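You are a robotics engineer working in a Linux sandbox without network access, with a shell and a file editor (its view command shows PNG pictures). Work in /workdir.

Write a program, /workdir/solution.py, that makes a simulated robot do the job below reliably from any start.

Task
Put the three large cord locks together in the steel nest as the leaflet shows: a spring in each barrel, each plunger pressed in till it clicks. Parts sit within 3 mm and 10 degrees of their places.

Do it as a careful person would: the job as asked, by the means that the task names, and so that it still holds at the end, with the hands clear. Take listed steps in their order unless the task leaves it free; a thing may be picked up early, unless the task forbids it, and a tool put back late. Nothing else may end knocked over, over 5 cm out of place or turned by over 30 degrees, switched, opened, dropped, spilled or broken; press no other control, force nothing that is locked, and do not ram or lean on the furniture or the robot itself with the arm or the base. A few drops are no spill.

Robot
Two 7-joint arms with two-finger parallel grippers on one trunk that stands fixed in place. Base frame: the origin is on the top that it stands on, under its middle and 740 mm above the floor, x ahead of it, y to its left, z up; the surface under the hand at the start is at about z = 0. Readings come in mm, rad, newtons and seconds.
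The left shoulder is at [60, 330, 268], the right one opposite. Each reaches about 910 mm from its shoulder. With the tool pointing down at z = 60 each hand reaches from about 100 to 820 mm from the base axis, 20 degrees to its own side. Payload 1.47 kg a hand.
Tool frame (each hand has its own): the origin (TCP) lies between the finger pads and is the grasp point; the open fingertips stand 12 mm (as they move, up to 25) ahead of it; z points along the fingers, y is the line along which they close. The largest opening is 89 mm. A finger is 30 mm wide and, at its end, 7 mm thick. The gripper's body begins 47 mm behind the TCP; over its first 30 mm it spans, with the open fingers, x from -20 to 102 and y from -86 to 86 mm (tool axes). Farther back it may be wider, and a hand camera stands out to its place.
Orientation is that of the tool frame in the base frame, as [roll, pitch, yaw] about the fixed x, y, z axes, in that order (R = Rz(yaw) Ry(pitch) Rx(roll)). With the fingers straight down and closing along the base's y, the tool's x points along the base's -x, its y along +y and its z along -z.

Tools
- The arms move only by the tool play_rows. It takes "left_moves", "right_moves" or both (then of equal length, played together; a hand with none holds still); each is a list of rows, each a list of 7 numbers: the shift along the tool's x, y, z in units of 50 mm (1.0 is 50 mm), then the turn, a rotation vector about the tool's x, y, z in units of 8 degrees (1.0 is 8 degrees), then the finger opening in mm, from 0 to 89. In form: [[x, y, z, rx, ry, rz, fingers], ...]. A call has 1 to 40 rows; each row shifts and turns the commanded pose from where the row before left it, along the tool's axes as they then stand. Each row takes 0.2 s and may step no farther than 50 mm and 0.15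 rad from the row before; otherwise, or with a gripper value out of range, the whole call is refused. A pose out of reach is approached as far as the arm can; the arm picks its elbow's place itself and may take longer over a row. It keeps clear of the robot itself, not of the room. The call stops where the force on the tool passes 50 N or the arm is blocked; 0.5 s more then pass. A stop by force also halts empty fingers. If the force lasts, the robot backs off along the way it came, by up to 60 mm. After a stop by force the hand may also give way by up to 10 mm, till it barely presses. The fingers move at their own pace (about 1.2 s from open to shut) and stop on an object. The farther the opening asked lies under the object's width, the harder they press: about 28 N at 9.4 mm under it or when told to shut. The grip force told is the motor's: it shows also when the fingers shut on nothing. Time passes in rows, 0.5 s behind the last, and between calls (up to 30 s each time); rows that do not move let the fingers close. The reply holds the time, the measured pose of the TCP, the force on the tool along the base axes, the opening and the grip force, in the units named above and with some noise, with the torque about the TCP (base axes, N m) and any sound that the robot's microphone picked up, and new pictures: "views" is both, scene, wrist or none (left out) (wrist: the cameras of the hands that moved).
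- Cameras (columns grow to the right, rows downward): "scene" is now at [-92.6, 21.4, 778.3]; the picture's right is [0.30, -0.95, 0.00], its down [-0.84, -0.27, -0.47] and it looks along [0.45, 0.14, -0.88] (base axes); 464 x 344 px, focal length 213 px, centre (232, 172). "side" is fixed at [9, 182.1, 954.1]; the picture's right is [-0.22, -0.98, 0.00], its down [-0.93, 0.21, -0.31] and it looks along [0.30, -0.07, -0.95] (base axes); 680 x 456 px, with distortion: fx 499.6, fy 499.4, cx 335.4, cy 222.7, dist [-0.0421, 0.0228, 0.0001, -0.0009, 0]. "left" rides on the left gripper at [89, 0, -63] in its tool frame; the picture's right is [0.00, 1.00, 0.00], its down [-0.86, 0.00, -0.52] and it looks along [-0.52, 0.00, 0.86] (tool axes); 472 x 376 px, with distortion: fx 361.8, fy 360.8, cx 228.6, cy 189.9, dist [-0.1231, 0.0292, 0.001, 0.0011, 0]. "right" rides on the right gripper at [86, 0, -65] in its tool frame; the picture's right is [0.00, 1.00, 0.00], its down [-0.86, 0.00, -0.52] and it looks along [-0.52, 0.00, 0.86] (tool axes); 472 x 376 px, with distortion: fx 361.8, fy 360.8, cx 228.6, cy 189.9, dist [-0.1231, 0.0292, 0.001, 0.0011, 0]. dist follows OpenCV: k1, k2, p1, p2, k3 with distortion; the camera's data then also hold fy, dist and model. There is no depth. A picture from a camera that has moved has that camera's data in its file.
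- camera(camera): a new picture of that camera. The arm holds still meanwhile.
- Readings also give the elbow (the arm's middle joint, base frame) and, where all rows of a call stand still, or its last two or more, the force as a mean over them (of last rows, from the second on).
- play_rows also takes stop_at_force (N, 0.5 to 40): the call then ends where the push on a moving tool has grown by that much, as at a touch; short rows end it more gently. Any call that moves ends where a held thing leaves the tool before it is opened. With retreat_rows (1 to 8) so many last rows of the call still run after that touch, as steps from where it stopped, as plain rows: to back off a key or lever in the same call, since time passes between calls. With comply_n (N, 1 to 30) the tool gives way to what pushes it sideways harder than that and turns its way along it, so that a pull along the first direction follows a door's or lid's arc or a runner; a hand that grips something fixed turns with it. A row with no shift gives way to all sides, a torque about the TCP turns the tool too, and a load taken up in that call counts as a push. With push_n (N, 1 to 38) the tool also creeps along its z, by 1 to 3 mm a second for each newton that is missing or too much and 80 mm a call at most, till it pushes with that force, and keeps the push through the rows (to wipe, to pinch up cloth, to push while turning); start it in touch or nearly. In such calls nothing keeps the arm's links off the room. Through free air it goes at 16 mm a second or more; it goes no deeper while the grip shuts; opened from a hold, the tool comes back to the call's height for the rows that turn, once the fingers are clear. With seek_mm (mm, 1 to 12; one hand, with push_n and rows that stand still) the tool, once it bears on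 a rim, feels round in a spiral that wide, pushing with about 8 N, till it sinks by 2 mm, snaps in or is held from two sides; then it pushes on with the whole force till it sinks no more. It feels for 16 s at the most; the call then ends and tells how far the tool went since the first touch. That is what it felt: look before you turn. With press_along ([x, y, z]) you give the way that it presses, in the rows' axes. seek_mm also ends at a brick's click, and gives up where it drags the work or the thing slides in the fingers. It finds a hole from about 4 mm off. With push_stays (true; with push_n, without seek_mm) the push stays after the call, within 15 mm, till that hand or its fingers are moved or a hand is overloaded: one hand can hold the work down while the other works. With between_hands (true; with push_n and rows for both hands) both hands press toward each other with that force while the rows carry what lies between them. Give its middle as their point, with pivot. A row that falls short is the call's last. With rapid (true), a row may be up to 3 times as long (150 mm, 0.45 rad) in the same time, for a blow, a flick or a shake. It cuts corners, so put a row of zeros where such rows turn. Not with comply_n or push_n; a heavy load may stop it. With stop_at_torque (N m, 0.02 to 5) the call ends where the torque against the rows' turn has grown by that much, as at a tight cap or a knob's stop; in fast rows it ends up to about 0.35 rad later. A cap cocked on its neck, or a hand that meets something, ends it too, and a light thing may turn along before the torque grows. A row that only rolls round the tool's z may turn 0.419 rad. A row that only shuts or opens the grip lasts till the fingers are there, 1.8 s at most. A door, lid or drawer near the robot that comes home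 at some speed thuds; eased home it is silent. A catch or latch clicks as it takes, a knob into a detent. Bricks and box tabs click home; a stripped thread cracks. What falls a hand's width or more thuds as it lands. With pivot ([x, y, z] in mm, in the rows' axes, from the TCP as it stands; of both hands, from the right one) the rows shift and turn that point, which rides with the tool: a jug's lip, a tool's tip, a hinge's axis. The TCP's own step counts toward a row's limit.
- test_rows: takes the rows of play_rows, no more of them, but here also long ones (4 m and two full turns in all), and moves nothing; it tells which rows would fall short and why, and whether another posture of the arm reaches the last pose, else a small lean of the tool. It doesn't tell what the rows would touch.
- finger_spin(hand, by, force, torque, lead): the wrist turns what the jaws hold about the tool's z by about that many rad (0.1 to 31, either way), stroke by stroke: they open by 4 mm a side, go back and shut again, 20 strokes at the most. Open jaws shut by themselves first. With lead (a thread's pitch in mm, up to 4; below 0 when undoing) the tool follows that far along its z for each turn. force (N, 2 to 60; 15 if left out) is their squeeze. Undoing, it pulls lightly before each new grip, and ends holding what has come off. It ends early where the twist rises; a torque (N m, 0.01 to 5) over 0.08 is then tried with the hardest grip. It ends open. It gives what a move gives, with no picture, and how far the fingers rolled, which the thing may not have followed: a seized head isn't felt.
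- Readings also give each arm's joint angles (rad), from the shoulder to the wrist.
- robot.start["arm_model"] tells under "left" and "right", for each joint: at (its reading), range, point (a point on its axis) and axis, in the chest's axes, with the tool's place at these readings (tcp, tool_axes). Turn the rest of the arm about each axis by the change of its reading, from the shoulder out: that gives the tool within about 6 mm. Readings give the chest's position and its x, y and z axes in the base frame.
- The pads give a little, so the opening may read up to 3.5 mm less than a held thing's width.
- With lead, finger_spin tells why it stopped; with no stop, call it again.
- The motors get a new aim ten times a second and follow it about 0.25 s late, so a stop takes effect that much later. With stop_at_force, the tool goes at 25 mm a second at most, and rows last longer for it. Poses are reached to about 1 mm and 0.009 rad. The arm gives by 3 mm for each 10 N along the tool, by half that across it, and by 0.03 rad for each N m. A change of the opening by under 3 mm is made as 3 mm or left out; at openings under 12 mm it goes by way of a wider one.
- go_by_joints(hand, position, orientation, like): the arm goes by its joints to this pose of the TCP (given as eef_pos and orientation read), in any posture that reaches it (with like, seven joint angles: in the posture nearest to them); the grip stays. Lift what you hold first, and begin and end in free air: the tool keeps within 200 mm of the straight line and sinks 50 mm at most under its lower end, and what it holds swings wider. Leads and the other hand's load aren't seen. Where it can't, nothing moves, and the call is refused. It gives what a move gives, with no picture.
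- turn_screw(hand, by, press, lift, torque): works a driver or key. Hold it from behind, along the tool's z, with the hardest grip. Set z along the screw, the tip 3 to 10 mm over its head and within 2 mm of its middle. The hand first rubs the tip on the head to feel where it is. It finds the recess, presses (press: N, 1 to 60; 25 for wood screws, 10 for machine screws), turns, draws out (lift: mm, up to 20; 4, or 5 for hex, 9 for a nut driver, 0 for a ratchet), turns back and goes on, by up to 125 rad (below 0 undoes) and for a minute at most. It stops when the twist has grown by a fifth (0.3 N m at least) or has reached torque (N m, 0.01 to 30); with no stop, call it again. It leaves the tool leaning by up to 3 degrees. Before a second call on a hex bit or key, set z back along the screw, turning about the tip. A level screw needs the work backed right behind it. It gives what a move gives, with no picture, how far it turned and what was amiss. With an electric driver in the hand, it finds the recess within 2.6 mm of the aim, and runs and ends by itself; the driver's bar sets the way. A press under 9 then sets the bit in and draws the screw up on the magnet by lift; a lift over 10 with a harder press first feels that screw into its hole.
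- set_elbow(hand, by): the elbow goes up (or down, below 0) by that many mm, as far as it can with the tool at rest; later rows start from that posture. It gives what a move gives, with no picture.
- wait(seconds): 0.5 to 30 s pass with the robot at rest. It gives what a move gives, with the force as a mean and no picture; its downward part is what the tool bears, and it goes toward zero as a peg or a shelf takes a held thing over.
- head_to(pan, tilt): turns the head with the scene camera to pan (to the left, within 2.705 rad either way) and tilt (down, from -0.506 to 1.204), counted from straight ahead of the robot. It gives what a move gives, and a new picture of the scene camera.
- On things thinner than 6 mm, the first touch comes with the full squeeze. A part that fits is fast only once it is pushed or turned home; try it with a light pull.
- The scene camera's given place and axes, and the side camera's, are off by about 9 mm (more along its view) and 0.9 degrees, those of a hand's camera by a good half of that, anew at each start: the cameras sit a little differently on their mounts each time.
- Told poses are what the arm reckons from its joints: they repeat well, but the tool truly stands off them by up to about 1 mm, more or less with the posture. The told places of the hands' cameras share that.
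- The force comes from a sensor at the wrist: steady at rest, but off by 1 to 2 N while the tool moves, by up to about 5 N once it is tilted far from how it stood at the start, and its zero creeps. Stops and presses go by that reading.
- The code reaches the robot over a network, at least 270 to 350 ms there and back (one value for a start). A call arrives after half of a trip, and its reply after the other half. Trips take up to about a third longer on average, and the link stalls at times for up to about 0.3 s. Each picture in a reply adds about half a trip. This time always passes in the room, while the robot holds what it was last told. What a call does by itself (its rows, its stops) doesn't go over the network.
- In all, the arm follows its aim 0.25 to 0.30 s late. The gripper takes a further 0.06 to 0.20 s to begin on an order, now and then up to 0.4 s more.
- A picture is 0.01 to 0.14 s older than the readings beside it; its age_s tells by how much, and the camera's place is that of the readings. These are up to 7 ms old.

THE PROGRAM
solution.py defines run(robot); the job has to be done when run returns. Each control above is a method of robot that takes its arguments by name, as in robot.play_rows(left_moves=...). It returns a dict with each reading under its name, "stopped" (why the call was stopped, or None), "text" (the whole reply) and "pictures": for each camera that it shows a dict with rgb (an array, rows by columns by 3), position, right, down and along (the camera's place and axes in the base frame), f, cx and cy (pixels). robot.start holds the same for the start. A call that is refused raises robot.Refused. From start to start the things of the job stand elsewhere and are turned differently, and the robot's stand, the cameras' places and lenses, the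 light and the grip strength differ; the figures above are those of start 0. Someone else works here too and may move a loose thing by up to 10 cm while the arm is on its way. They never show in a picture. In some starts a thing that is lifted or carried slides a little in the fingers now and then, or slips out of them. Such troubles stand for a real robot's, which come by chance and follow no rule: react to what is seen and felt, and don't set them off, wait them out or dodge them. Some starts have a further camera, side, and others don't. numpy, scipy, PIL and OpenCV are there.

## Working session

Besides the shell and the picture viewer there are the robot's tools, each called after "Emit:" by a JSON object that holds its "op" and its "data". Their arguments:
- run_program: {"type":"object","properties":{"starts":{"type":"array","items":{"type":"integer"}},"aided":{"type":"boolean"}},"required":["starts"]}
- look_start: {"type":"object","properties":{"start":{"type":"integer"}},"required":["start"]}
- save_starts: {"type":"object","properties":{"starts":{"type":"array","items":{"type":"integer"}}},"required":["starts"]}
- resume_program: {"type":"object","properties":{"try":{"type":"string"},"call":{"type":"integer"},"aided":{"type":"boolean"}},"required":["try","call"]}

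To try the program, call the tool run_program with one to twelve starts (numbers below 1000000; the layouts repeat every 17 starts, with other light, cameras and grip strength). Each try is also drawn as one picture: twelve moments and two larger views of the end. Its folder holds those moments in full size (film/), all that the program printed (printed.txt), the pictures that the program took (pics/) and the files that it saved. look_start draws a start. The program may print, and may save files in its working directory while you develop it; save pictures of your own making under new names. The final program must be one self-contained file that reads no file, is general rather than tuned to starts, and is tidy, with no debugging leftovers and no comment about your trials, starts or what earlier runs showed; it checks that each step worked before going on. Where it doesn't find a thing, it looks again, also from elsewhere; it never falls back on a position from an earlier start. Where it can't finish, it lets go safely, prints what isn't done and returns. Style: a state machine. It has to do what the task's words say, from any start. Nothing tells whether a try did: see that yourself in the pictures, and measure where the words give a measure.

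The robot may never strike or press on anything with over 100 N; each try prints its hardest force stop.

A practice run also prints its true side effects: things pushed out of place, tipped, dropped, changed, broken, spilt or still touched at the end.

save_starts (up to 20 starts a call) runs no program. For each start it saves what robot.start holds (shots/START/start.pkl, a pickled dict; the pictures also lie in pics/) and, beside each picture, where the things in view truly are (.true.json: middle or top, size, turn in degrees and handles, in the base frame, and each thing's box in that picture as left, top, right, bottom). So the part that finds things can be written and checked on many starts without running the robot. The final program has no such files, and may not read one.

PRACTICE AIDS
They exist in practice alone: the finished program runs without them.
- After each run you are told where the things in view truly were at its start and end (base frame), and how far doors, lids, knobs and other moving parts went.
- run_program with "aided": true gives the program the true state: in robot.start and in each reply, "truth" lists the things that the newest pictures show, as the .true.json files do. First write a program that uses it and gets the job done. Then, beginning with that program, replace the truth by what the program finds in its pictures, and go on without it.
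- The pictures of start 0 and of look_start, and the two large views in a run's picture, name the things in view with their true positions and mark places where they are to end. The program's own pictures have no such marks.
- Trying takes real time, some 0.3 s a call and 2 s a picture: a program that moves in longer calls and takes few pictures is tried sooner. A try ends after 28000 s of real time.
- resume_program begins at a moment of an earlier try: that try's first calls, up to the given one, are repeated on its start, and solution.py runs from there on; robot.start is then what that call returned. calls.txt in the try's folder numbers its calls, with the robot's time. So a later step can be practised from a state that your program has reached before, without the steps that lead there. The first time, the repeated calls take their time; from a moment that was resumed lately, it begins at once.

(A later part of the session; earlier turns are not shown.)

```bash
cd /workdir && cat src/00_head.py src/10_geom.py src/20_arm.py src/25_shapes.py
```

```text
"""Assemble three cord locks in the steel nest: barrels, then springs, then plungers pressed till they click.

Lengths are in mm and angles in rad. Poses are 4 x 4 matrices in the robot's base frame unless named otherwise.
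"""
import itertools
import math
from dataclasses import dataclass, replace
from functools import cached_property, lru_cache

import cv2
import numpy as np
from scipy import ndimage
from scipy.spatial.transform import Rotation

SIDES = ("left", "right")
UP = np.array([0.0, 0.0, 1.0])
rad = math.radians


class Setback(Exception):
    """A step did not work; the state machine looks again and retries."""


# ---------------------------------------------------------------- geometry

def axis_turn(angle, i, j):
    m = np.zeros(np.shape(angle) + (3, 3))
    m[..., 3 - i - j, 3 - i - j] = 1
    m[..., i, i] = m[..., j, j] = np.cos(angle)
    m[..., j, i] = np.sin(angle)
    m[..., i, j] = -np.sin(angle)
    return m


def rot_x(angle):
    return axis_turn(angle, 1, 2)


def rot_y(angle):
    return axis_turn(angle, 2, 0)


def rot_z(angle):
    return axis_turn(angle, 0, 1)


def from_rotvec(vector):
    return cv2.Rodrigues(np.asarray(vector, float))[0]


def to_rotvec(matrix):
    return cv2.Rodrigues(np.ascontiguousarray(matrix))[0].ravel()


def wrap(angle):
    return (angle + np.pi) % (2 * np.pi) - np.pi


def norm(v):
    return np.linalg.norm(v, axis=-1)


def unit(v):
    return v / (norm(v)[..., None] + 1e-12)


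def frame(turn=np.eye(3), place=(0, 0, 0)):
    pose = np.eye(4)
    pose[:3, :3], pose[:3, 3] = turn, place
    return pose


def shift(x=0.0, y=0.0, z=0.0):
    return frame(place=(x, y, z))


def planar(x, y, yaw, z=0.0):
    return frame(rot_z(yaw), (x, y, z))


def twist(six):
    """The pose given by a shift and a rotation vector."""
    return frame(from_rotvec(six[3:6]), six[:3])


def inv(pose):
    return frame(pose[:3, :3].T, -pose[:3, :3].T @ pose[:3, 3])


def apply(pose, points):
    return np.asarray(points, float) @ pose[:3, :3].T + pose[:3, 3]


def yaw_of(pose):
    return math.atan2(pose[1, 0], pose[0, 0])


def gap_between(a, b):
    """Distance and angle from one pose to another."""
    return norm(a[:3, 3] - b[:3, 3]), norm(to_rotvec(a[:3, :3].T @ b[:3, :3]))


def between(a, b, share):
    turn = a[:3, :3] @ from_rotvec(share * to_rotvec(a[:3, :3].T @ b[:3, :3]))
    return frame(turn, a[:3, 3] + share * (b[:3, 3] - a[:3, 3]))


def tool_turn(yaw, pitch=0.0):
    """Fingers down. Yaw is the heading from the camera to the fingers; pitch raises the camera's side."""
    return rot_z(yaw) @ rot_y(pitch) @ np.diag([-1.0, 1.0, -1.0])


def oblong(length, width, z, radius):
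    """A level loop: a rectangle with round corners."""
    t = np.linspace(0, np.pi / 2, 7)
    q = np.stack([length / 2 - radius + radius * np.cos(t), width / 2 - radius + radius * np.sin(t)], 1)
    return np.c_[np.vstack([q, q[::-1] * [-1, 1], -q, q[::-1] * [1, -1]]), np.full(28, float(z))]


def oval(length, width, z, power=2.5):
    """A level loop: an ellipse, squarer for powers above two."""
    t = np.linspace(0, 2 * np.pi, 32, endpoint=False)
    radius = (np.abs(np.cos(t)) ** power + np.abs(np.sin(t)) ** power) ** (-1 / power)
    return np.c_[length / 2 * radius * np.cos(t), width / 2 * radius * np.sin(t), np.full(32, float(z))]


def prism(*loops):
    return np.vstack([oval(*loop) for loop in loops])


def corners(xs, ys, zs):
    return np.array(list(itertools.product(xs, ys, zs)), float)


# ---------------------------------------------------------------- the arms

# Spheres round the right arm's links: link, centre from the link's origin with all joints at zero, radius.
LINK_SPHERES = np.array([
    (0, 0, 15, 0, 56), (1, 0, 80, 0, 56), (1, 0, 80, 70, 52), (1, 0, 50, 130, 52), (1, 0, 0, 170, 50),
    (2, 0, 0, 230, 48), (2, 25, 0, 265, 48), (2, 52, -15, 293, 52), (3, 0, -80, 0, 56), (3, -35, -80, 45, 52),
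    (3, -70, -75, 90, 52), (3, -77, -30, 110, 48), (3, -77, 0, 150, 45), (4, 0, 0, -150, 44), (4, 0, -20, -105, 42),
    (4, 0, -58, -60, 38), (4, 0, -62, 0, 44), (5, 0, 0, 0, 48), (5, -40, 0, 0, 44), (5, -76, 0, 0, 52),
    (5, -76, 0, 60, 44)], float)
# Spheres round the gripper's body, its camera and the block on its back, in the tool frame.
PALM_SPHERES = np.array([
    (0, 0, -150, 42), (0, 14, -112, 41), (0, -14, -112, 41), (0, 28, -78, 30), (0, -28, -78, 30), (0, 0, -78, 30),
    (89, 0, -69, 23), (72, 0, -96, 14), (52, 0, -120, 16),
    (-47, 10, -88, 10), (-47, -10, -88, 10), (-47, 10, -110, 10), (-47, -10, -110, 10)], float)
FULL_OPENING = 89.0


def tip_reach(opening):
    """How far the fingertips stand ahead of the TCP; they swing on 55 mm links."""
    return math.sqrt(55 ** 2 - (opening / 2 - 9) ** 2) - 30.0


@lru_cache(maxsize=None)
def finger_spheres(opening):
    tip, half = tip_reach(opening), opening / 2
    one = [(x, half + 3.5, tip - 3.5 - z, 3.5) for x in (-12.5, -6.25, 0, 6.25, 12.5) for z in (0, 8, 17, 26, 35)]
    one += [(0, half + 6.5, tip - z, 7.8) for z in (14.5, 26, 38)]
    one += [(0, half + 12, tip - 52, 18), (0, half + 27, tip - 68, 19), (0, half / 2 + 36, -68, 21)]
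    return np.vstack([one, np.array(one) * [1, -1, 1, 1]])


def finger_solids(opening):
    """The pad, plate and rib of each finger as convex solids in the tool frame."""
    tip, solids = tip_reach(opening), []
    for width, radius, inner, outer, back in ((29.2, 2.7, 0, 2.05, 1.2), (31.9, 3.85, 2.05, 6.9, 0),
                                              (15.6, 7.8, 6.9, 13.9, 6.8)):
        x, z, _ = oblong(width, 100, 0, radius).T
        z = np.maximum(z + tip - back - 50, tip - 42)
        for side in (1, -1):
            solids.append(np.vstack([np.c_[x, np.full(28, side * (opening / 2 + y)), z] for y in (inner, outer)]))
    return solids


class Arm:
    """Kinematics of one arm: seven joints that turn about z and y in turn."""

    def __init__(self, start, side):
        model = start["arm_model"][side]
        chest, origin = np.array(start["chest axes"]).T, np.array(start["chest position"])
        points = np.vstack([model["point"], model["tcp"]]) @ chest.T + origin
        axes = unit(np.array(model["axis"]) @ chest.T)
        tool = chest @ np.array(model["tool_axes"]).T
        for i in reversed(range(7)):
            back = from_rotvec(-axes[i] * model["at"][i])
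            points[i + 1:] = (points[i + 1:] - points[i]) @ back.T + points[i]
            axes[i + 1:] = axes[i + 1:] @ back.T
            tool = back @ tool
        self.sign = np.sign(axes.sum(1))
        self.limits = np.array(model["range"])
        self.shoulder, self.tool = points[0], np.round(tool)
        self.upper, self.fore, self.hand = ((points[j] - points[i]) * [1, 0, 1] for i, j in ((0, 3), (3, 4), (4, 7)))
        self.sphere_link = LINK_SPHERES[:, 0].astype(int)
        self.sphere_place = LINK_SPHERES[:, 1:4] * [1, self.sign[0], 1]

    def links(self, q):
        """Turn and origin of each link; the last origin is the TCP."""
        turns, turn = [], np.eye(3)
        for i in range(7):
            turn = turn @ (rot_y if i % 2 else rot_z)(q[..., i] * self.sign[i])
            turns.append(turn)
        shoulder = np.broadcast_to(self.shoulder, q.shape[:-1] + (3,))
        elbow = shoulder + turns[2] @ self.upper
        wrist = elbow + turns[3] @ self.fore
        origins = [shoulder, shoulder, shoulder, elbow, wrist, wrist, wrist + turns[5] @ self.hand]
        return np.stack(turns, -3), np.stack(origins, -2)

    def pose(self, q):
        turns, origins = self.links(q)
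        return frame(turns[6] @ self.tool, origins[6])

    def spheres(self, q, on_tool):
        """Centres and radii of the link spheres followed by those given in the tool frame."""
        turns, origins = self.links(q)
        links = origins[..., self.sphere_link, :] + np.einsum(
            "...kij,kj->...ki", turns[..., self.sphere_link, :, :], self.sphere_place)
        tool = origins[..., 6:, :] + on_tool[:, :3] @ np.swapaxes(turns[..., 6, :, :] @ self.tool, -1, -2)
        return np.concatenate([links, tool], -2), np.r_[LINK_SPHERES[:, 4], on_tool[:, 3]]

    def room_to_limits(self, q):
        return np.minimum(q - self.limits[:, 0], self.limits[:, 1] - q)

    def postures(self, pose):
        """The joint angles that reach a pose, one set for each angle of the last joint, and their elbow swivels."""
        q7 = np.tile(np.arange(-2.8, 2.801, 0.02), 2)
        branch = np.repeat([1, -1], len(q7) // 2)
        link6 = pose[:3, :3] @ self.tool.T @ rot_z(-q7)
        reach = pose[:3, 3] - link6 @ self.hand - self.shoulder
        upper, fore = norm(self.upper), norm(self.fore)
        with np.errstate(invalid="ignore", divide="ignore"):
            q4 = np.arccos((norm(reach) ** 2 - upper ** 2 - fore ** 2) / (2 * upper * fore))
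            q4 += math.atan2(*self.upper[::2]) - math.atan2(*self.fore[::2])
            along3 = unit(self.upper + rot_y(q4) @ self.fore)
            side3 = np.broadcast_to([0.0, 1.0, 0.0], along3.shape)
            out3 = np.cross(along3, side3)
            along = unit(reach)
            side = unit(np.cross(UP, along))
            out = np.cross(along, side)
            axis5, axis6 = rot_y(q4)[:, :, 2], link6[:, :, 1]
            a, b = (out * axis6).sum(1), (side * axis6).sum(1)
            c = -(axis5 * along3).sum(1) * (along * axis6).sum(1) / (axis5 * out3).sum(1)
            swivel = wrap(np.arctan2(b, a) + branch * np.arccos(c / np.hypot(a, b)))
        out = np.cos(swivel)[:, None] * out + np.sin(swivel)[:, None] * side
        link3 = np.stack([along, out, np.cross(out, along)], -1) @ np.stack([along3, out3, side3], -2)
        wrist = np.swapaxes(link3 @ rot_y(q4), -1, -2) @ link6
        q = np.stack([np.arctan2(link3[:, 1, 2], link3[:, 0, 2]), np.arccos(np.clip(link3[:, 2, 2], -1, 1)),
                      np.arctan2(link3[:, 2, 1], -link3[:, 2, 0]), q4, np.arctan2(-wrist[:, 0, 1], wrist[:, 1, 1]),
                      np.arctan2(-wrist[:, 2, 0], wrist[:, 2, 2]), q7], 1)
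        leaning_back = np.c_[wrap(q[:, 0] + np.pi), -q[:, 1], wrap(q[:, 2] + np.pi), q[:, 3:]]
        q, swivel = np.vstack([q, leaning_back]) * self.sign, np.tile(swivel, 2)
        good = (self.room_to_limits(q) > 0.08).all(1) & (np.abs(swivel) < 1.2)
        return q[good], swivel[good]

    def awkwardness(self, q, swivel):
        near_limit = np.maximum(0.5 - self.room_to_limits(q), 0) * [1, 1, 1, 0.5, 1, 1, 1]
        stretched = np.maximum(0.95 - q[:, 3], 0)
        wrist_in_line = np.maximum(0.35 - np.abs(q[:, 5]), 0)
        return (1.5 * swivel ** 2 + 0.12 * q[:, 2] ** 2 + 0.1 * q[:, 4] ** 2 + 8 * (near_limit ** 2).sum(1)
                + 8 * stretched ** 2 + 8 * wrist_in_line ** 2 + 0.3 * (q[:, 5] < 0))

    def follow(self, q, goal):
        """The postures on a straight move with the least joint motion, or None if a joint runs out."""
        start = self.pose(q)
        distance, angle = gap_between(start, goal)
        steps, path = max(1, math.ceil(max(distance / 8, angle / 0.1))), [q]
        for step in range(1, steps + 1):
            aim = between(start, goal, step / steps)
            for _ in range(2):
                turns, origins = self.links(q)
                axes = np.array([turns[i, :, 1 if i % 2 else 2] * self.sign[i] for i in range(7)])
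                jacobian = np.vstack([np.cross(axes, origins[6] - origins).T / 300, axes.T])
                miss = np.r_[(aim[:3, 3] - origins[6]) / 300, to_rotvec(aim[:3, :3] @ (turns[6] @ self.tool).T)]
                q = q + jacobian.T @ np.linalg.solve(jacobian @ jacobian.T + 1e-4 * np.eye(6), miss)
            path.append(q)
        path = np.array(path)
        if norm(miss) > 0.01 or self.room_to_limits(path).min() < 0.04 or np.abs(np.diff(path, axis=0)).max() > 0.3:
            return None
        return path


# ---------------------------------------------------------------- the parts and the obstacles

NEST_LENGTH, NEST_WIDTH, NEST_TOP = 169.3, 43.7, 20.0
POCKET_PITCH, POCKET_FLOOR = 42.0, 6.0
RACK_TOP = 18.0
LEAFLET_WIDTH, LEAFLET_HEIGHT, LEAFLET_DEPTH, LEAFLET_LEAN = 420.0, 265.0, 193.0, rad(30)

# Weights on red, green and blue that make a thing brighter than what lies round it.
CUE_STEEL = (-0.5, 0.0, 1.0)
CUE_BLUE = (-0.7, -0.3, 0.6)
CUE_DARK = (-0.5, -0.5, 0.0)
CUE_HOLLOW = (0.0, -0.5, -0.5)


class Box:
    """An obstacle, with the margin to keep from it."""

    def __init__(self, pose, xs, ys, zs, margin):
        self.corners = apply(pose, corners(xs, ys, zs))
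        self.pose = frame(pose[:3, :3], self.corners.mean(0))
        self.half, self.margin = np.ptp([xs, ys, zs], axis=1) / 2, margin

    def with_margin(self, margin):
        return Box(self.pose, *np.c_[-self.half, self.half], margin)

    def spans(self, point, border=0.0):
        """Whether a point lies over or under the box."""
        return (np.abs(apply(inv(self.pose), point)[:2]) < self.half[:2] - border).all()

    def grown(self, by):
        return apply(self.pose, corners(*np.c_[-self.half - by, self.half + by]))


def centred(size):
    return -size / 2, size / 2


class Obstacles:
    def __init__(self, boxes, spheres=np.zeros((0, 4))):
        backs = [inv(box.pose) for box in boxes] + [shift(*-sphere[:3]) for sphere in spheres]
        self.backs = np.vstack([back[:3] for back in backs])
        self.halves = np.vstack([[box.half for box in boxes], np.zeros((len(spheres), 3))]).ravel()
        self.margins = np.r_[[box.margin for box in boxes], spheres[:, 3]]

    def room(self, centres, radii):
        """The least gap between a set of spheres and the obstacles, margins taken off."""
        outside = np.maximum(np.abs(centres @ self.backs[:, :3].T + self.backs[:, 3]) - self.halves, 0) ** 2
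        gaps = np.sqrt(outside[..., 0::3] + outside[..., 1::3] + outside[..., 2::3]) - self.margins
        return (gaps.min(-1) - radii).min(-1)


class Shape:
    """A kind of part. Its frame has the foot at the origin, z up as assembled and x along the oval's length."""

    def __init__(self, name, solids, cue, bite, station, slopes=(0, 0), openings=()):
        self.name, self.solids, self.cue, self.openings = name, solids, cue, openings
        self.bite = bite          # how far the fingers reach down a standing part
        self.station = station    # how far from its top a lying part is pinched
        points = np.vstack(solids)
        self.length, self.width, self.height = np.ptp(points, axis=0)
        turns = {"upright": np.eye(3), "inverted": rot_x(np.pi),
                 "flat": rot_y(np.pi / 2 - slopes[0]) @ rot_z(np.pi / 2), "edge": rot_y(np.pi / 2 - slopes[1])}
        self.rests = {}
        for rest, turn in turns.items():
            middle = turn @ UP * self.height / 2
            self.rests[rest] = frame(turn, (-middle[0], -middle[1], -(points @ turn.T)[:, 2].min()))

    def at(self, pose):
        return [apply(pose, solid) for solid in self.solids]

    def box(self, pose, margin=1.0):
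        return Box(pose, centred(self.length), centred(self.width), (0, self.height), margin)


def barrel_openings():
    """The mouth, the two slots and the four cord holes: each one's rim and the way it faces."""
    slot = corners([9.75], (-1.5, 1.5), (20, 30))
    x, z, _ = oval(7.3, 7.3, 0, 2).T
    holes = [np.c_[x, 7.32 * (1 - np.abs(x / 9.85) ** 2.5) ** 0.4, z + level] for level in (18, 28)]
    sides = [(slot, np.array([1, 0, 0]))] + [(hole, np.array([0, 1, 0])) for hole in holes]
    return [(oval(12.8, 9.2, 34.9), UP)] + sides + [(rim * [-1, -1, 1], -facing) for rim, facing in sides]


BARREL = Shape("barrel", [prism((17.1, 12.05, 0), (19.7, 14.65, 1.3), (19.7, 14.65, 35.05), (18, 12.95, 35.9))],
               CUE_BLUE, bite=11.0, station=5.0, openings=barrel_openings())
SPRING = Shape("spring", [prism((7.8, 7.8, 0, 2), (7.8, 7.8, 13.6, 2))], CUE_STEEL, bite=6.0, station=2.5)
PLUNGER = Shape("plunger", [prism((9.3, 6.1, 0), (11.65, 8.45, 1.2), (11.65, 8.45, 22.1)),
                            prism((17.8, 13.6, 22.1), (17.8, 13.6, 29.15), (15.2, 11, 30.45))],
                CUE_BLUE, bite=7.5, station=5.3, slopes=(rad(6.3), rad(8)))
LEAFLET_ORDER = (BARREL, SPRING, PLUNGER)
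MOUTH = POCKET_FLOOR + BARREL.height
BORE_FLOOR = POCKET_FLOOR + 4.7
SEATS = {BARREL: POCKET_FLOOR, SPRING: BORE_FLOOR, PLUNGER: BORE_FLOOR + SPRING.height}    # where each foot comes to rest


@dataclass(eq=False)
class Part:
    """A loose part: how it rests and where. A lying part's top points along the x of its spot."""
    shape: Shape
    rest: str
    spot: np.ndarray
    seen_from: float = math.inf

    @property
    def pose(self):
        return self.spot @ self.shape.rests[self.rest]

    @property
    def solids(self):
        return self.shape.at(self.pose)

    @property
    def middle(self):
        return apply(self.pose, UP * self.shape.height / 2)

    @property
    def lying(self):
        return self.rest in ("flat", "edge")

    def __str__(self):
        return f"{self.shape.name} ({self.rest}) at ({self.spot[0, 3]:.0f}, {self.spot[1, 3]:.0f})"


TRUNK = [Box(np.eye(4), centred(104), centred(104), (0, 90), 5), Box(np.eye(4), (-115, 80), centred(56), (85, 112), 4),
         Box(np.eye(4), (-130, 22), centred(56), (112, 900), 15)]
ARM_FOOT = [prism((136, 136, 0, 2), (136, 136, 14, 2)), prism((110, 110, 0, 2), (110, 110, 230, 2))]
TABLE = Box(np.eye(4), centred(4000), centred(4000), (-500, 0), 0)
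POCKET_RIM = oval(24.2, 17.7, 0)
NEST_RIM = oblong(NEST_LENGTH, NEST_WIDTH, NEST_TOP, 3.2)


def leaflet_panels(pose, margin=6.0):
    """The two sides of the folded card; the pose lies on the middle of its front foot."""
    ridge = LEAFLET_HEIGHT * math.tan(LEAFLET_LEAN)
    back_lean = math.atan2(LEAFLET_DEPTH - ridge, LEAFLET_HEIGHT)
    return [Box(pose @ frame(rot_x(-lean), (0, foot, 0)), centred(LEAFLET_WIDTH), (0, 1),
                (0, LEAFLET_HEIGHT / math.cos(lean)), margin)
            for foot, lean in ((0, LEAFLET_LEAN), (LEAFLET_DEPTH, -back_lean))]
```

```bash
cd /workdir && cat src/80_job.py
```

```text
# ---------------------------------------------------------------- the job

PATIENCE = 14          # setbacks and detours allowed between two finished steps
MOST_STATES = 220      # states allowed between two finished steps
MOST_PRESS = 43.0      # N


class Job:
    """The state machine: each state is a method that returns the next one."""

    def __init__(self, robot):
        self.robot, readings = robot, dict(robot.start)
        self.hands = left, right = [Hand(robot, side, readings) for side in SIDES]
        left.other, right.other = right, left
        self.bench = self.planner = self.plan = self.release = self.pocket = None
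        self.active, self.surveyed = right, False
        self.wanted, self.lost = BARREL, None    # the kind of part needed next; where one went missing
        self.clicked = set()
        self.troubles = self.states = self.refusals = 0
        self.looked = []

    def run(self):
        state = self.locate
        while state:
            self.states += 1
            try:
                state = state()
            except Setback as trouble:
                print(f"Setback in {state.__name__}: {trouble}")
                self.count_trouble()
                state = self.recover
            if state and (self.troubles > PATIENCE or self.states > MOST_STATES):
                state = self.give_up

    # ---- helpers

    def count_trouble(self):
        self.troubles += 1
        if self.planner:
            self.planner.doubt = 0.6 * (self.troubles - 1)

    def step_done(self):
        self.troubles = self.states = self.planner.doubt = 0
        self.looked = []

    def park(self, hand):
        if np.abs(hand.q - hand.rest_posture).max() > 0.15:
            hand.travel(hand.rest_posture, self.bench.boxes())

    def bring(self, hand, q):
        """Take a hand to a posture, with the other one out of the way."""
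        self.park(hand.other)
        self.active = hand
        hand.travel(q, self.bench.boxes())

    def look_at(self, point, distance, tilts, hands=None, yaw_cost=lambda yaw: 0.0, opening=None):
        """Take a picture of a point with whichever hand and heading suit best, at the first tilt that is in reach."""
        worlds = {hand: hand.obstacles(self.bench.boxes(), hand.other.rest_posture) for hand in hands or self.hands}
        for tilt in np.radians(tilts):
            options = []
            for hand, yaw in itertools.product(worlds, np.radians(np.arange(0, 360, 30))):
                pose = hand.viewing_pose(point, distance, yaw_of(self.bench.nest) + yaw, tilt)
                if tool_room(pose, tool_spheres(max(hand.opening, opening or 0), hand.load), worlds[hand]) > TRAVEL_MARGIN:
                    q, cost = hand.posture_for([pose], worlds[hand])
                    options.append((cost + yaw_cost(yaw) + 0.7 * (hand is not self.active) + self.planner.whim(), hand, q))
            cost, hand, q = min(options, key=lambda option: option[0], default=(np.inf, None, None))
            if np.isfinite(cost):
                self.bring(hand, q)
                if opening is not None:
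                    hand.set_fingers(opening)
                return hand.look()
        raise Setback(f"no hand can look at ({point[0]:.0f}, {point[1]:.0f})")

    def hover_at(self, poses, height, opening):
        """Bring the handiest hand over whichever of the poses suits best; gives the hand and that pose."""
        options = []
        for hand, pose in itertools.product(self.hands, poses):
            obstacles = hand.obstacles(self.bench.boxes(), hand.other.rest_posture)
            if tool_room(pose, tool_spheres(opening)[:len(PALM_SPHERES)], obstacles) > 5:
                q, cost = hand.posture_for([raised(pose, height), raised(pose, -10)], obstacles)
                options.append((cost + 1.5 * (hand is not self.active) + self.planner.whim(), hand, pose, q))
        cost, hand, pose, q = min(options, key=lambda option: option[0], default=(np.inf, None, None, None))
        if not np.isfinite(cost):
            raise Setback("no hand can reach over the pocket")
        self.bring(hand, q)
        hand.set_fingers(opening)
        return hand, pose

    def choose_rest_posture(self, hand):
        """A posture away from the nest and on the arm's own side."""
        obstacles, options = Obstacles([*self.bench.boxes(), hand.other.foot]), []
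        for radius, heading, height, turn in itertools.product(
                (240, 330), np.radians(np.arange(-100, 101, 20)), (350, 480), (-1.5, 1.5)):
            place = hand.arm.shoulder * [1, 1, 0] + [radius * math.cos(heading), radius * math.sin(heading), height]
            pose = frame(tool_turn(heading + turn), place)
            cost = (0.015 * max(560 - norm(place - self.bench.nest[:3, 3]), 0) + 0.5 * abs(heading)
                    + 0.01 * max(330 - place[1] * np.sign(hand.arm.shoulder[1]), 0))
            if tool_room(pose, tool_spheres(FULL_OPENING), obstacles) > 20:
                q, more = hand.posture_for([pose], obstacles)
                options.append((cost + more, q))
        cost, q = min(options, key=lambda option: option[0], default=(np.inf, None))
        return q if np.isfinite(cost) else hand.q

    def head_view(self, picture):
        view = View(picture)
        view.robot_solids = [s[:3] + s[3] * BALL for hand in self.hands for s in hand.body(hand.q)]
        view.robot_solids += [box.corners for box in TRUNK[:2]]
        return view

    # ---- getting to know the bench

    def locate(self):
        """Find the nest and the table's edges roughly, from the head; on a second try from three headings."""
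        if self.troubles:
            views = [self.head_view(self.active.call("head_to", pan=pan, tilt=1.0)["pictures"]["scene"])
                     for pan in (-0.6, 0.6, 0.0)]
        else:
            views = [self.head_view(self.robot.start["pictures"]["scene"])]
        found = [nest for score, nest in find_nest(views, shift(350), 600, 4) if score > 0.2]
        if not found:
            raise Setback("the head does not see the nest")
        nest = found[self.troubles // 2 % len(found)]
        self.bench = Bench(nest, table_extent(views, nest))
        self.planner = Planner(self.bench, self.hands)
        for hand in self.hands:
            if hand.pose[2, 3] < 340:
                hand.move(raised(hand.aim, 350 - hand.pose[2, 3]))
        for hand in self.hands:
            hand.rest_posture = self.choose_rest_posture(hand)
        return self.survey

    def survey(self):
        """Look down on the bench with the hands' cameras, and align those cameras."""
        bench = self.bench
        views = [self.look_at(apply(bench.nest, (x, 15, 0)), 420, (0, 15), yaw_cost=lambda yaw: 4 * abs(math.cos(yaw)),
                              opening=FULL_OPENING) for x in (-240, 0, 240)]
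        score, bench.nest = find_nest(views[1:2], bench.nest, 140, 1.5)[0]
        bench.leaflet = fit_leaflet(views, bench.nest)
        if score < 0.6 or bench.leaflet is None:
            raise Setback("the nest or the leaflet does not show")
        close = []
        for hand in (self.active, self.active.other):
            middle = bench.pocket(1, NEST_TOP)[:3, 3]
            first = self.look_at(middle, 220, (5, 15), [hand], lambda yaw: 2 * abs(math.cos(yaw)), FULL_OPENING)
            heading = yaw_of(first.tool) - yaw_of(bench.nest) + np.pi
            second = self.look_at(middle, 190, (31, 20), [hand], lambda yaw: 2 * abs(math.cos(yaw - heading)), 24)
            bench.nest = calibrate(hand, [first, second], bench.nest)
            close += [first, second]
        bench.leaflet = fit_leaflet(views, bench.nest)
        for view in views + close:
            bench.scan(view)
        bench.crowded = {pocket for pocket in range(3) for view in close[::2] if find_ring(view, bench, pocket)[0] > 0.06}
        self.surveyed = True
        self.step_done()
        return self.choose

    def places_to_look(self):
        """Points, with the distance to look from, where the wanted part may be; the likeliest come first."""
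        bench = self.bench
        alike = [part for part in bench.loose if (part.shape is SPRING) == (self.wanted is SPRING)]
        yield from ((part.middle, 190) for part in alike if part.shape is self.wanted or part.seen_from > 300)
        yield from ((place, 190) for place in sorted(bench.puzzles, key=lambda p: norm(p - bench.nest[:3, 3]))[:6])
        for distance, across, along in ((400, (-150, 150, -450, 450), (-150, 60, -300)),
                                        (210, (-100, 100, -290, 290), (0, 130, -130))):
            spots = apply(bench.nest, corners(across, along, [0]))
            yield from ((spot, distance) for spot in spots[np.argsort(norm(spots - bench.nest[:3, 3]))])

    def search(self):
        """Look at one more place for the wanted part."""
        for point, distance in self.places_to_look():
            if all(norm(point - other) > 0.2 * distance or before != distance for other, before in self.looked):
                self.looked.append((point, distance))
                try:
                    self.bench.scan(self.look_at(point, distance, (0, 20, 40), opening=FULL_OPENING))
                except Setback as trouble:
                    print(f"Passed over in search: {trouble}")
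                return self.choose
        print(f"No {self.wanted.name} that can be taken was found.")
        return self.give_up

    # ---- moving the parts

    def choose(self):
        """Pick the next part and its pocket, in the leaflet's order."""
        bench = self.bench
        if bench.crowded:
            return self.clear_pocket
        for self.wanted, self.pocket in itertools.product(LEAFLET_ORDER, range(3)):
            if self.wanted not in bench.stacks[self.pocket]:
                parts = sorted((part for part in bench.loose if part.shape is self.wanted),
                               key=lambda part: norm(part.middle - bench.nest[:3, 3]) + 100 * self.planner.whim())
                self.plan = self.planner.plan(parts, self.pocket, lambda hand, grasp: 0.7 * (hand is not self.active))
                return self.approach if self.plan else self.search
            if self.wanted is PLUNGER and self.pocket not in self.clicked:
                return self.press
        return self.finish

    def clear_pocket(self):
        """If a spring stands in a pocket, pick it out: only the corners of the fingertips fit in beside it."""
        bench, pocket = self.bench, min(self.bench.crowded)
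        top = bench.pocket(pocket, NEST_TOP)[:3, 3]
        yaws = yaw_of(bench.nest) + np.radians([90, -90])
        hand, pose = self.hover_at([corner_pose(top, yaw) for yaw in yaws], 25, 30)
        view, yaw = hand.look(), yaw_of(pose) + np.pi
        bench.scan(view)
        score, offset = find_ring(view, bench, pocket)
        print("ring", score, offset)  # DEBUG
        if score < 0.17:
            bench.crowded.remove(pocket)
            return self.choose

        def straddle(share, depth):
            """The finger on the narrow side is the higher one, so that its inner edge dips in beside the spring."""
            point = apply(bench.pocket(pocket, NEST_TOP - depth), offset * [share, 1, 0])
            roll = rad(np.clip(5 * offset[0], -16, 16)) * share * math.sin(yaw_of(bench.nest) - yaw)
            return corner_pose(point, yaw, roll)

        hand.set_fingers(SPRING.width + 1.7)
        hand.move(straddle(1, -5))
        hand.idle_force = hand.force
        hand.feel(straddle(1, 4), 2.5, 0.8)
        print("first", bench.nest[:3, :3].T @ (hand.pose - straddle(1, 0))[:3, 3], hand.force)  # DEBUG
        hand.glide(straddle(0, 3), 0.8)
        print("slid", bench.nest[:3, :3].T @ (hand.pose - straddle(0, 0))[:3, 3], hand.force)  # DEBUG
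        hand.lean(1.5, straddle(0, 0)[:2, 3])
        print("leant", bench.nest[:3, :3].T @ (hand.pose - straddle(0, 0))[:3, 3], hand.force)  # DEBUG
        hand.look()  # DEBUG
        if hand.pose[2, 3] > straddle(0, 1.2)[2, 3]:
            raise Setback("the fingers did not get in beside the spring")
        hand.set_fingers(0)
        print("shut", bench.nest[:3, :3].T @ (hand.pose - straddle(0, 0))[:3, 3], hand.force, hand.opening)  # DEBUG
        if hand.opening < SPRING.width - 3.5:
            raise Setback("the fingers did not close on the spring in the pocket")
        part = Part(SPRING, "upright", bench.pocket(pocket) @ shift(y=offset[1]))
        hand.load = Load(SPRING, centre_in_jaws(inv(hand.pose) @ part.pose, SPRING), SPRING.width)
        hand.move(raised(hand.aim, 22), 3)
        hand.look()  # DEBUG
        self.plan, self.refusals = Plan(hand, part, None, None, 0), 2
        bench.crowded.remove(pocket)
        return self.recover

    def approach(self):
        """Hover over the part and look at it from close by."""
        plan, bench = self.plan, self.bench
        hand, grasp = plan.hand, plan.grasp
        obstacles = hand.obstacles(bench.boxes(without=plan.part), hand.other.rest_posture)
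        q, _ = self.planner.descent(hand, grasp.entry, hover_over(plan.part, grasp), grasp.opening, obstacles)
        if q is None:
            raise Setback(f"the {plan.part} is out of reach")
        self.bring(hand, q)
        hand.set_fingers(grasp.opening)
        bench.scan(hand.look())
        part = min(bench.loose, key=lambda part: norm(part.middle - plan.part.middle), default=None)
        if not part or part.shape is not plan.part.shape or norm(part.middle - plan.part.middle) > 25:
            self.lost = plan.part.middle
            raise Setback(f"the {plan.part} is no longer there")
        if part is plan.part:
            bench.scan(self.look_at(part.middle, 170, (10, 25, 40), [hand], opening=FULL_OPENING))
            part = min(bench.loose, key=lambda part: norm(part.middle - plan.part.middle), default=None)
            if not part or part is plan.part or part.shape is not plan.part.shape:
                bench.loose = [other for other in bench.loose if other is not plan.part]
                raise Setback(f"the {plan.part} does not show clearly")

        def bias(_, other):
            return 4 * gap_between(other.pose, grasp.pose)[1]

        if plan.target.resting:
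            self.plan = self.planner.best(part, lambda _: [plan.target], [hand], part, bias)
        else:
            self.plan = self.planner.direct(part, self.pocket, [hand], part, bias)
        if not self.plan or self.plan.cost > plan.cost + 3:
            self.count_trouble()
            return self.choose
        return self.take

    def take(self):
        """Come down on the part, pinch it and lift it."""
        plan, bench = self.plan, self.bench
        hand, part, grasp = plan.hand, plan.part, plan.grasp
        above = hover_over(part, grasp)
        obstacles = hand.obstacles(bench.boxes(without=part))
        distance, angle = gap_between(hand.aim, above)
        if distance > 20 or angle > 0.35 or not hand.can_glide(hand.q, [above, grasp.entry], obstacles):
            self.bring(hand, self.planner.descent(hand, grasp.entry, above, grasp.opening, obstacles)[0])
        hand.set_fingers(grasp.opening)
        hand.move(above)
        self.lost = part.middle
        if hand.feel(raised(grasp.entry, 2.5 if part.lying else 0), 4, 3):
            raise Setback(f"the fingers met something on their way down to the {part}")
        lift = 0.0
        if part.lying:
            if hand.feel(raised(grasp.entry, -3), 2.5, 0.8):
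                lift = hand.aim[2, 3] + 0.9 - grasp.entry[2, 3]
            hand.move(raised(grasp.entry, lift))
        if gap_between(grasp.entry, grasp.pose)[0] > 0:
            hand.move(raised(grasp.pose, lift), 1.5)
        hand.set_fingers(0)
        print("grip", hand.opening, round(lift, 1), (inv(grasp.pose) @ hand.pose)[:3, 3], hand.force)  # DEBUG
        if not grasp.width - 3.5 < hand.opening < grasp.width + 1.5:
            raise Setback(f"the fingers did not close on the {part}")
        hand.load = Load(part.shape, centre_in_jaws(inv(hand.pose) @ raised(part.pose, lift), part.shape), grasp.width)
        bench.loose.remove(part)
        self.refusals = 0
        hand.move(carrying_hover(hand.aim, hand.load, part.spot[2, 3] + HOVER_OVER_TABLE), 15)
        return self.carry

    def carry(self):
        """Take the part over its target and check how it sits in the fingers."""
        plan, bench = self.plan, self.bench
        hand = plan.hand
        release, q, _ = self.planner.landing(hand, hand.load, plan.target, hand.obstacles(bench.boxes(), hand.other.rest_posture))
        if q is None:
            self.refusals += 2
            raise Setback(f"the {hand.load.shape.name} cannot be brought to its place")
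        self.bring(hand, q)
        view, before = hand.look(), bench.nest
        hand.check_load()
        if plan.target.resting:
            bench.scan(view)
            if any(norm((part.middle - release[:3, 3])[:2]) < 45 for part in bench.loose):
                self.refusals += 2
                raise Setback("the place on the table is taken")
            self.release = release
            return self.set_down
        in_tool, match = measure_load(view, hand.load, () if hand.load.shape is SPRING else bench.dark_solids())
        print("load", round(match, 2), (in_tool - hand.load.in_tool)[:3, 3], np.degrees(to_rotvec(in_tool[:3, :3] @ hand.load.in_tool[:3, :3].T)), hand.opening)  # DEBUG
        hand.load.in_tool = in_tool
        measure_nest(view, bench)
        print("nest", (inv(before) @ bench.nest)[:3, 3])  # DEBUG
        moved = bench.nest @ inv(before)
        plan.target.poses, self.release = [moved @ pose for pose in plan.target.poses], moved @ release
        return self.insert

    def let_go(self, hand, level):
        hand.set_fingers(hand.load.width + OPEN_TO_LEAVE)
        hand.load = self.lost = None
        hand.move(raised(hand.aim, 14), 7)
        hand.move(hover(hand.aim, level))

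    def set_down(self):
        """Lower the part till it meets the table, and let go."""
        hand = self.plan.hand
        goal = self.release @ inv(hand.load.in_tool)
        hand.move(raised(goal, 12), 15)
        hand.feel(raised(goal, -4), 2.5, 1.0)
        print("set down at", (hand.pose - goal)[:3, 3])  # DEBUG
        hand.check_load()
        self.let_go(hand, HOVER_OVER_TABLE)
        self.bench.loose.append(replace(self.plan.target.resting))
        self.count_trouble()
        return self.choose

    def insert(self):
        """Lower the part into its pocket or barrel, giving way to the chamfers, and let go."""
        bench, hand = self.bench, self.plan.hand
        shape = hand.load.shape
        goal = self.release @ inv(hand.load.in_tool)
        foot = apply(inv(bench.nest) @ self.release, np.vstack(shape.solids))[:, 2].min()
        depth = (NEST_TOP if shape is BARREL else MOUTH) - foot
        hand.move(raised(goal, depth + 8), 15)
        hand.idle_force = hand.force
        for _ in range(5):
            blocked = hand.feel(raised(goal, -2 if foot < POCKET_FLOOR + 1 else 0), 3, 1.2)
            hand.check_load()
            short = hand.pose[2, 3] - goal[2, 3]
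            print("insert", blocked, (inv(bench.nest)[:3, :3] @ (hand.pose - goal)[:3, 3]), hand.force)  # DEBUG
            if not blocked or short < 1.2:
                break
            stop = hand.aim
            hand.glide(raised(stop, -3))
            aside = shift(*np.clip(0.4 * (hand.force - hand.idle_force)[:2], -1, 1))
            print("   leaned", (inv(bench.nest)[:3, :3] @ (hand.pose - goal)[:3, 3]), inv(bench.nest)[:3, :3] @ (hand.force - hand.idle_force))  # DEBUG
            goal = aside @ goal
            hand.glide(aside @ raised(stop, hand.pose[2, 3] - stop[2, 3] + 0.5))
        if short > 1.2 and depth - short < 0.55 * depth + 1:
            self.refusals += 1
            raise Setback(f"the {shape.name} does not go in")
        hand.look()  # DEBUG
        self.let_go(hand, HOVER_OVER_NEST)
        bench.stacks[self.pocket][shape] = shift((self.pocket - 1) * POCKET_PITCH, 0, SEATS[shape])
        return self.check_seat

    def check_seat(self):
        """See that the part just let go sits at its place; where the picture leaves a doubt, feel for its top."""
        bench, stack = self.bench, self.bench.stacks[self.pocket]
        shape = PLUNGER if PLUNGER in stack else BARREL
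        view = self.active.look()
        bench.scan(view)
        high, match = measure_seat(view, bench, self.pocket, shape)
        print("seat", round(high, 1), round(match, 2))  # DEBUG
        if shape is BARREL and (match < 0.55 or abs(high) > 1.5):
            _, top, _ = self.bear_down(MOUTH, 7.0)
            if abs(top - MOUTH) > 1.8:
                stack.clear()
                self.lost = bench.pocket(self.pocket)[:3, 3]
                raise Setback(f"the barrel does not sit in pocket {self.pocket + 1}")
        self.step_done()
        return self.choose

    def bear_down(self, level, most):
        """Press with shut fingertips on a top expected at a level, till it clicks or takes `most` newtons.

        Gives the top's level at the first touch and at the end, and whether a click was heard.
        """
        bench = self.bench
        top = bench.pocket(self.pocket, level + FINGER_ROUNDING)[:3, 3]
        yaws = yaw_of(bench.nest) + np.radians([0, 90, 180, 270])
        hand, pose = self.hover_at([pinch_pose(top, yaw, 0, 0, 0) for yaw in yaws], 32, 0)
        before = bench.nest
        measure_nest(hand.look(), bench)
        pose = bench.nest @ inv(before) @ pose
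        hand.move(raised(pose, 15))
        hand.idle_force, click = hand.force, False
        touched = hand.feel(raised(pose, -7), 2.5, 1.2)
        first = hand.pose[2, 3] - pose[2, 3] + level
        for _ in range(16 if touched else 0):
            missing = most - (hand.force - hand.idle_force)[2]
            if click or missing < 0:
                break
            reply = hand.lean(min(3.5, 0.8 + missing / 3.3), pose[:2, 3])
            print("   lean", (hand.pose - pose)[:3, 3], hand.force - hand.idle_force, reply.get("heard"))  # DEBUG
            click = any(word in str(reply.get("heard")) for word in ("snap", "click"))
            if reply["stopped"]:
                break
        last = hand.pose[2, 3] - pose[2, 3] + level
        hand.glide(between(hand.aim, raised(pose, last - level + 3), 1), 4)
        hand.move(raised(pose, 32))
        print("pressed", round(first, 1), round(last, 1), click)  # DEBUG
        return first, last, click

    def press(self):
        """Press the plunger till it clicks."""
        level = SEATS[PLUNGER] + PLUNGER.height
        _, _, click = self.bear_down(level, MOST_PRESS)
        if not click:
            raise Setback(f"the plunger in pocket {self.pocket + 1} did not click")
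        self.clicked.add(self.pocket)
        self.step_done()
        return self.choose

    # ---- troubles and endings

    def recover(self):
        """Get the hand clear, and go on with what it holds or look for what was lost."""
        if not self.surveyed:
            return self.locate
        hand = self.active
        if hand.load and hand.opening < hand.load.width - 4.5:
            hand.load, self.lost = None, hand.pose[:3, 3] * [1, 1, 0]
        if not hand.load and hand.grip == 0 and hand.opening > 1:
            hand.set_fingers(min(hand.opening + OPEN_TO_LEAVE, FULL_OPENING))
        clear = carrying_hover(hand.aim, hand.load, HOVER_OVER_NEST) if hand.load else hover(hand.aim, HOVER_OVER_NEST)
        hand.move(clear, 10)
        if hand.load:
            if self.refusals >= 2:
                self.plan.target, self.refusals = self.planner.put_aside(hand), 0
                if not self.plan.target:
                    return self.give_up
            return self.carry
        if self.lost is not None:
            place, self.lost = self.lost, None
            self.bench.scan(self.look_at(place, 330, (0, 20, 40), opening=FULL_OPENING))
        return self.choose

    def finish(self):
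        """Take the hands away."""
        for hand in self.hands:
            self.park(hand)
        print("All three cord locks are together.")

    def give_up(self):
        """Put down what is held, take the hands away and tell what is left to do."""
        hand = self.active
        try:
            if hand.load:
                self.plan.target = self.planner.put_aside(hand) or self.plan.target
                if self.plan.target and self.plan.target.resting:
                    self.carry()()
            if self.bench:
                for hand in self.hands:
                    self.park(hand)
        except Setback as trouble:
            print(f"Setback in give_up: {trouble}")
        for pocket in range(3):
            stack = self.bench.stacks[pocket] if self.bench else {}
            missing = [f"no {shape.name}" for shape in LEAFLET_ORDER if shape not in stack]
            if pocket not in self.clicked:
                print(f"Not done: cord lock {pocket + 1} has {', '.join(missing) or 'not clicked'}.")


def centre_in_jaws(in_tool, shape):
    """A pinched part's pose in the tool frame, once the pads have centred it and squared it to themselves."""
    turn, middle = in_tool[:3, :3], apply(in_tool, UP * shape.height / 2)
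    if abs(turn[1, 2]) < 0.5:
        turn = from_rotvec(np.cross(unit([0, 1, 0] - turn[:, 2] * turn[1, 2]), [0, 1, 0])) @ turn
    return frame(turn, middle * [1, 0, 1] - turn[:, 2] * shape.height / 2)


def run(robot):
    Job(robot).run()
```

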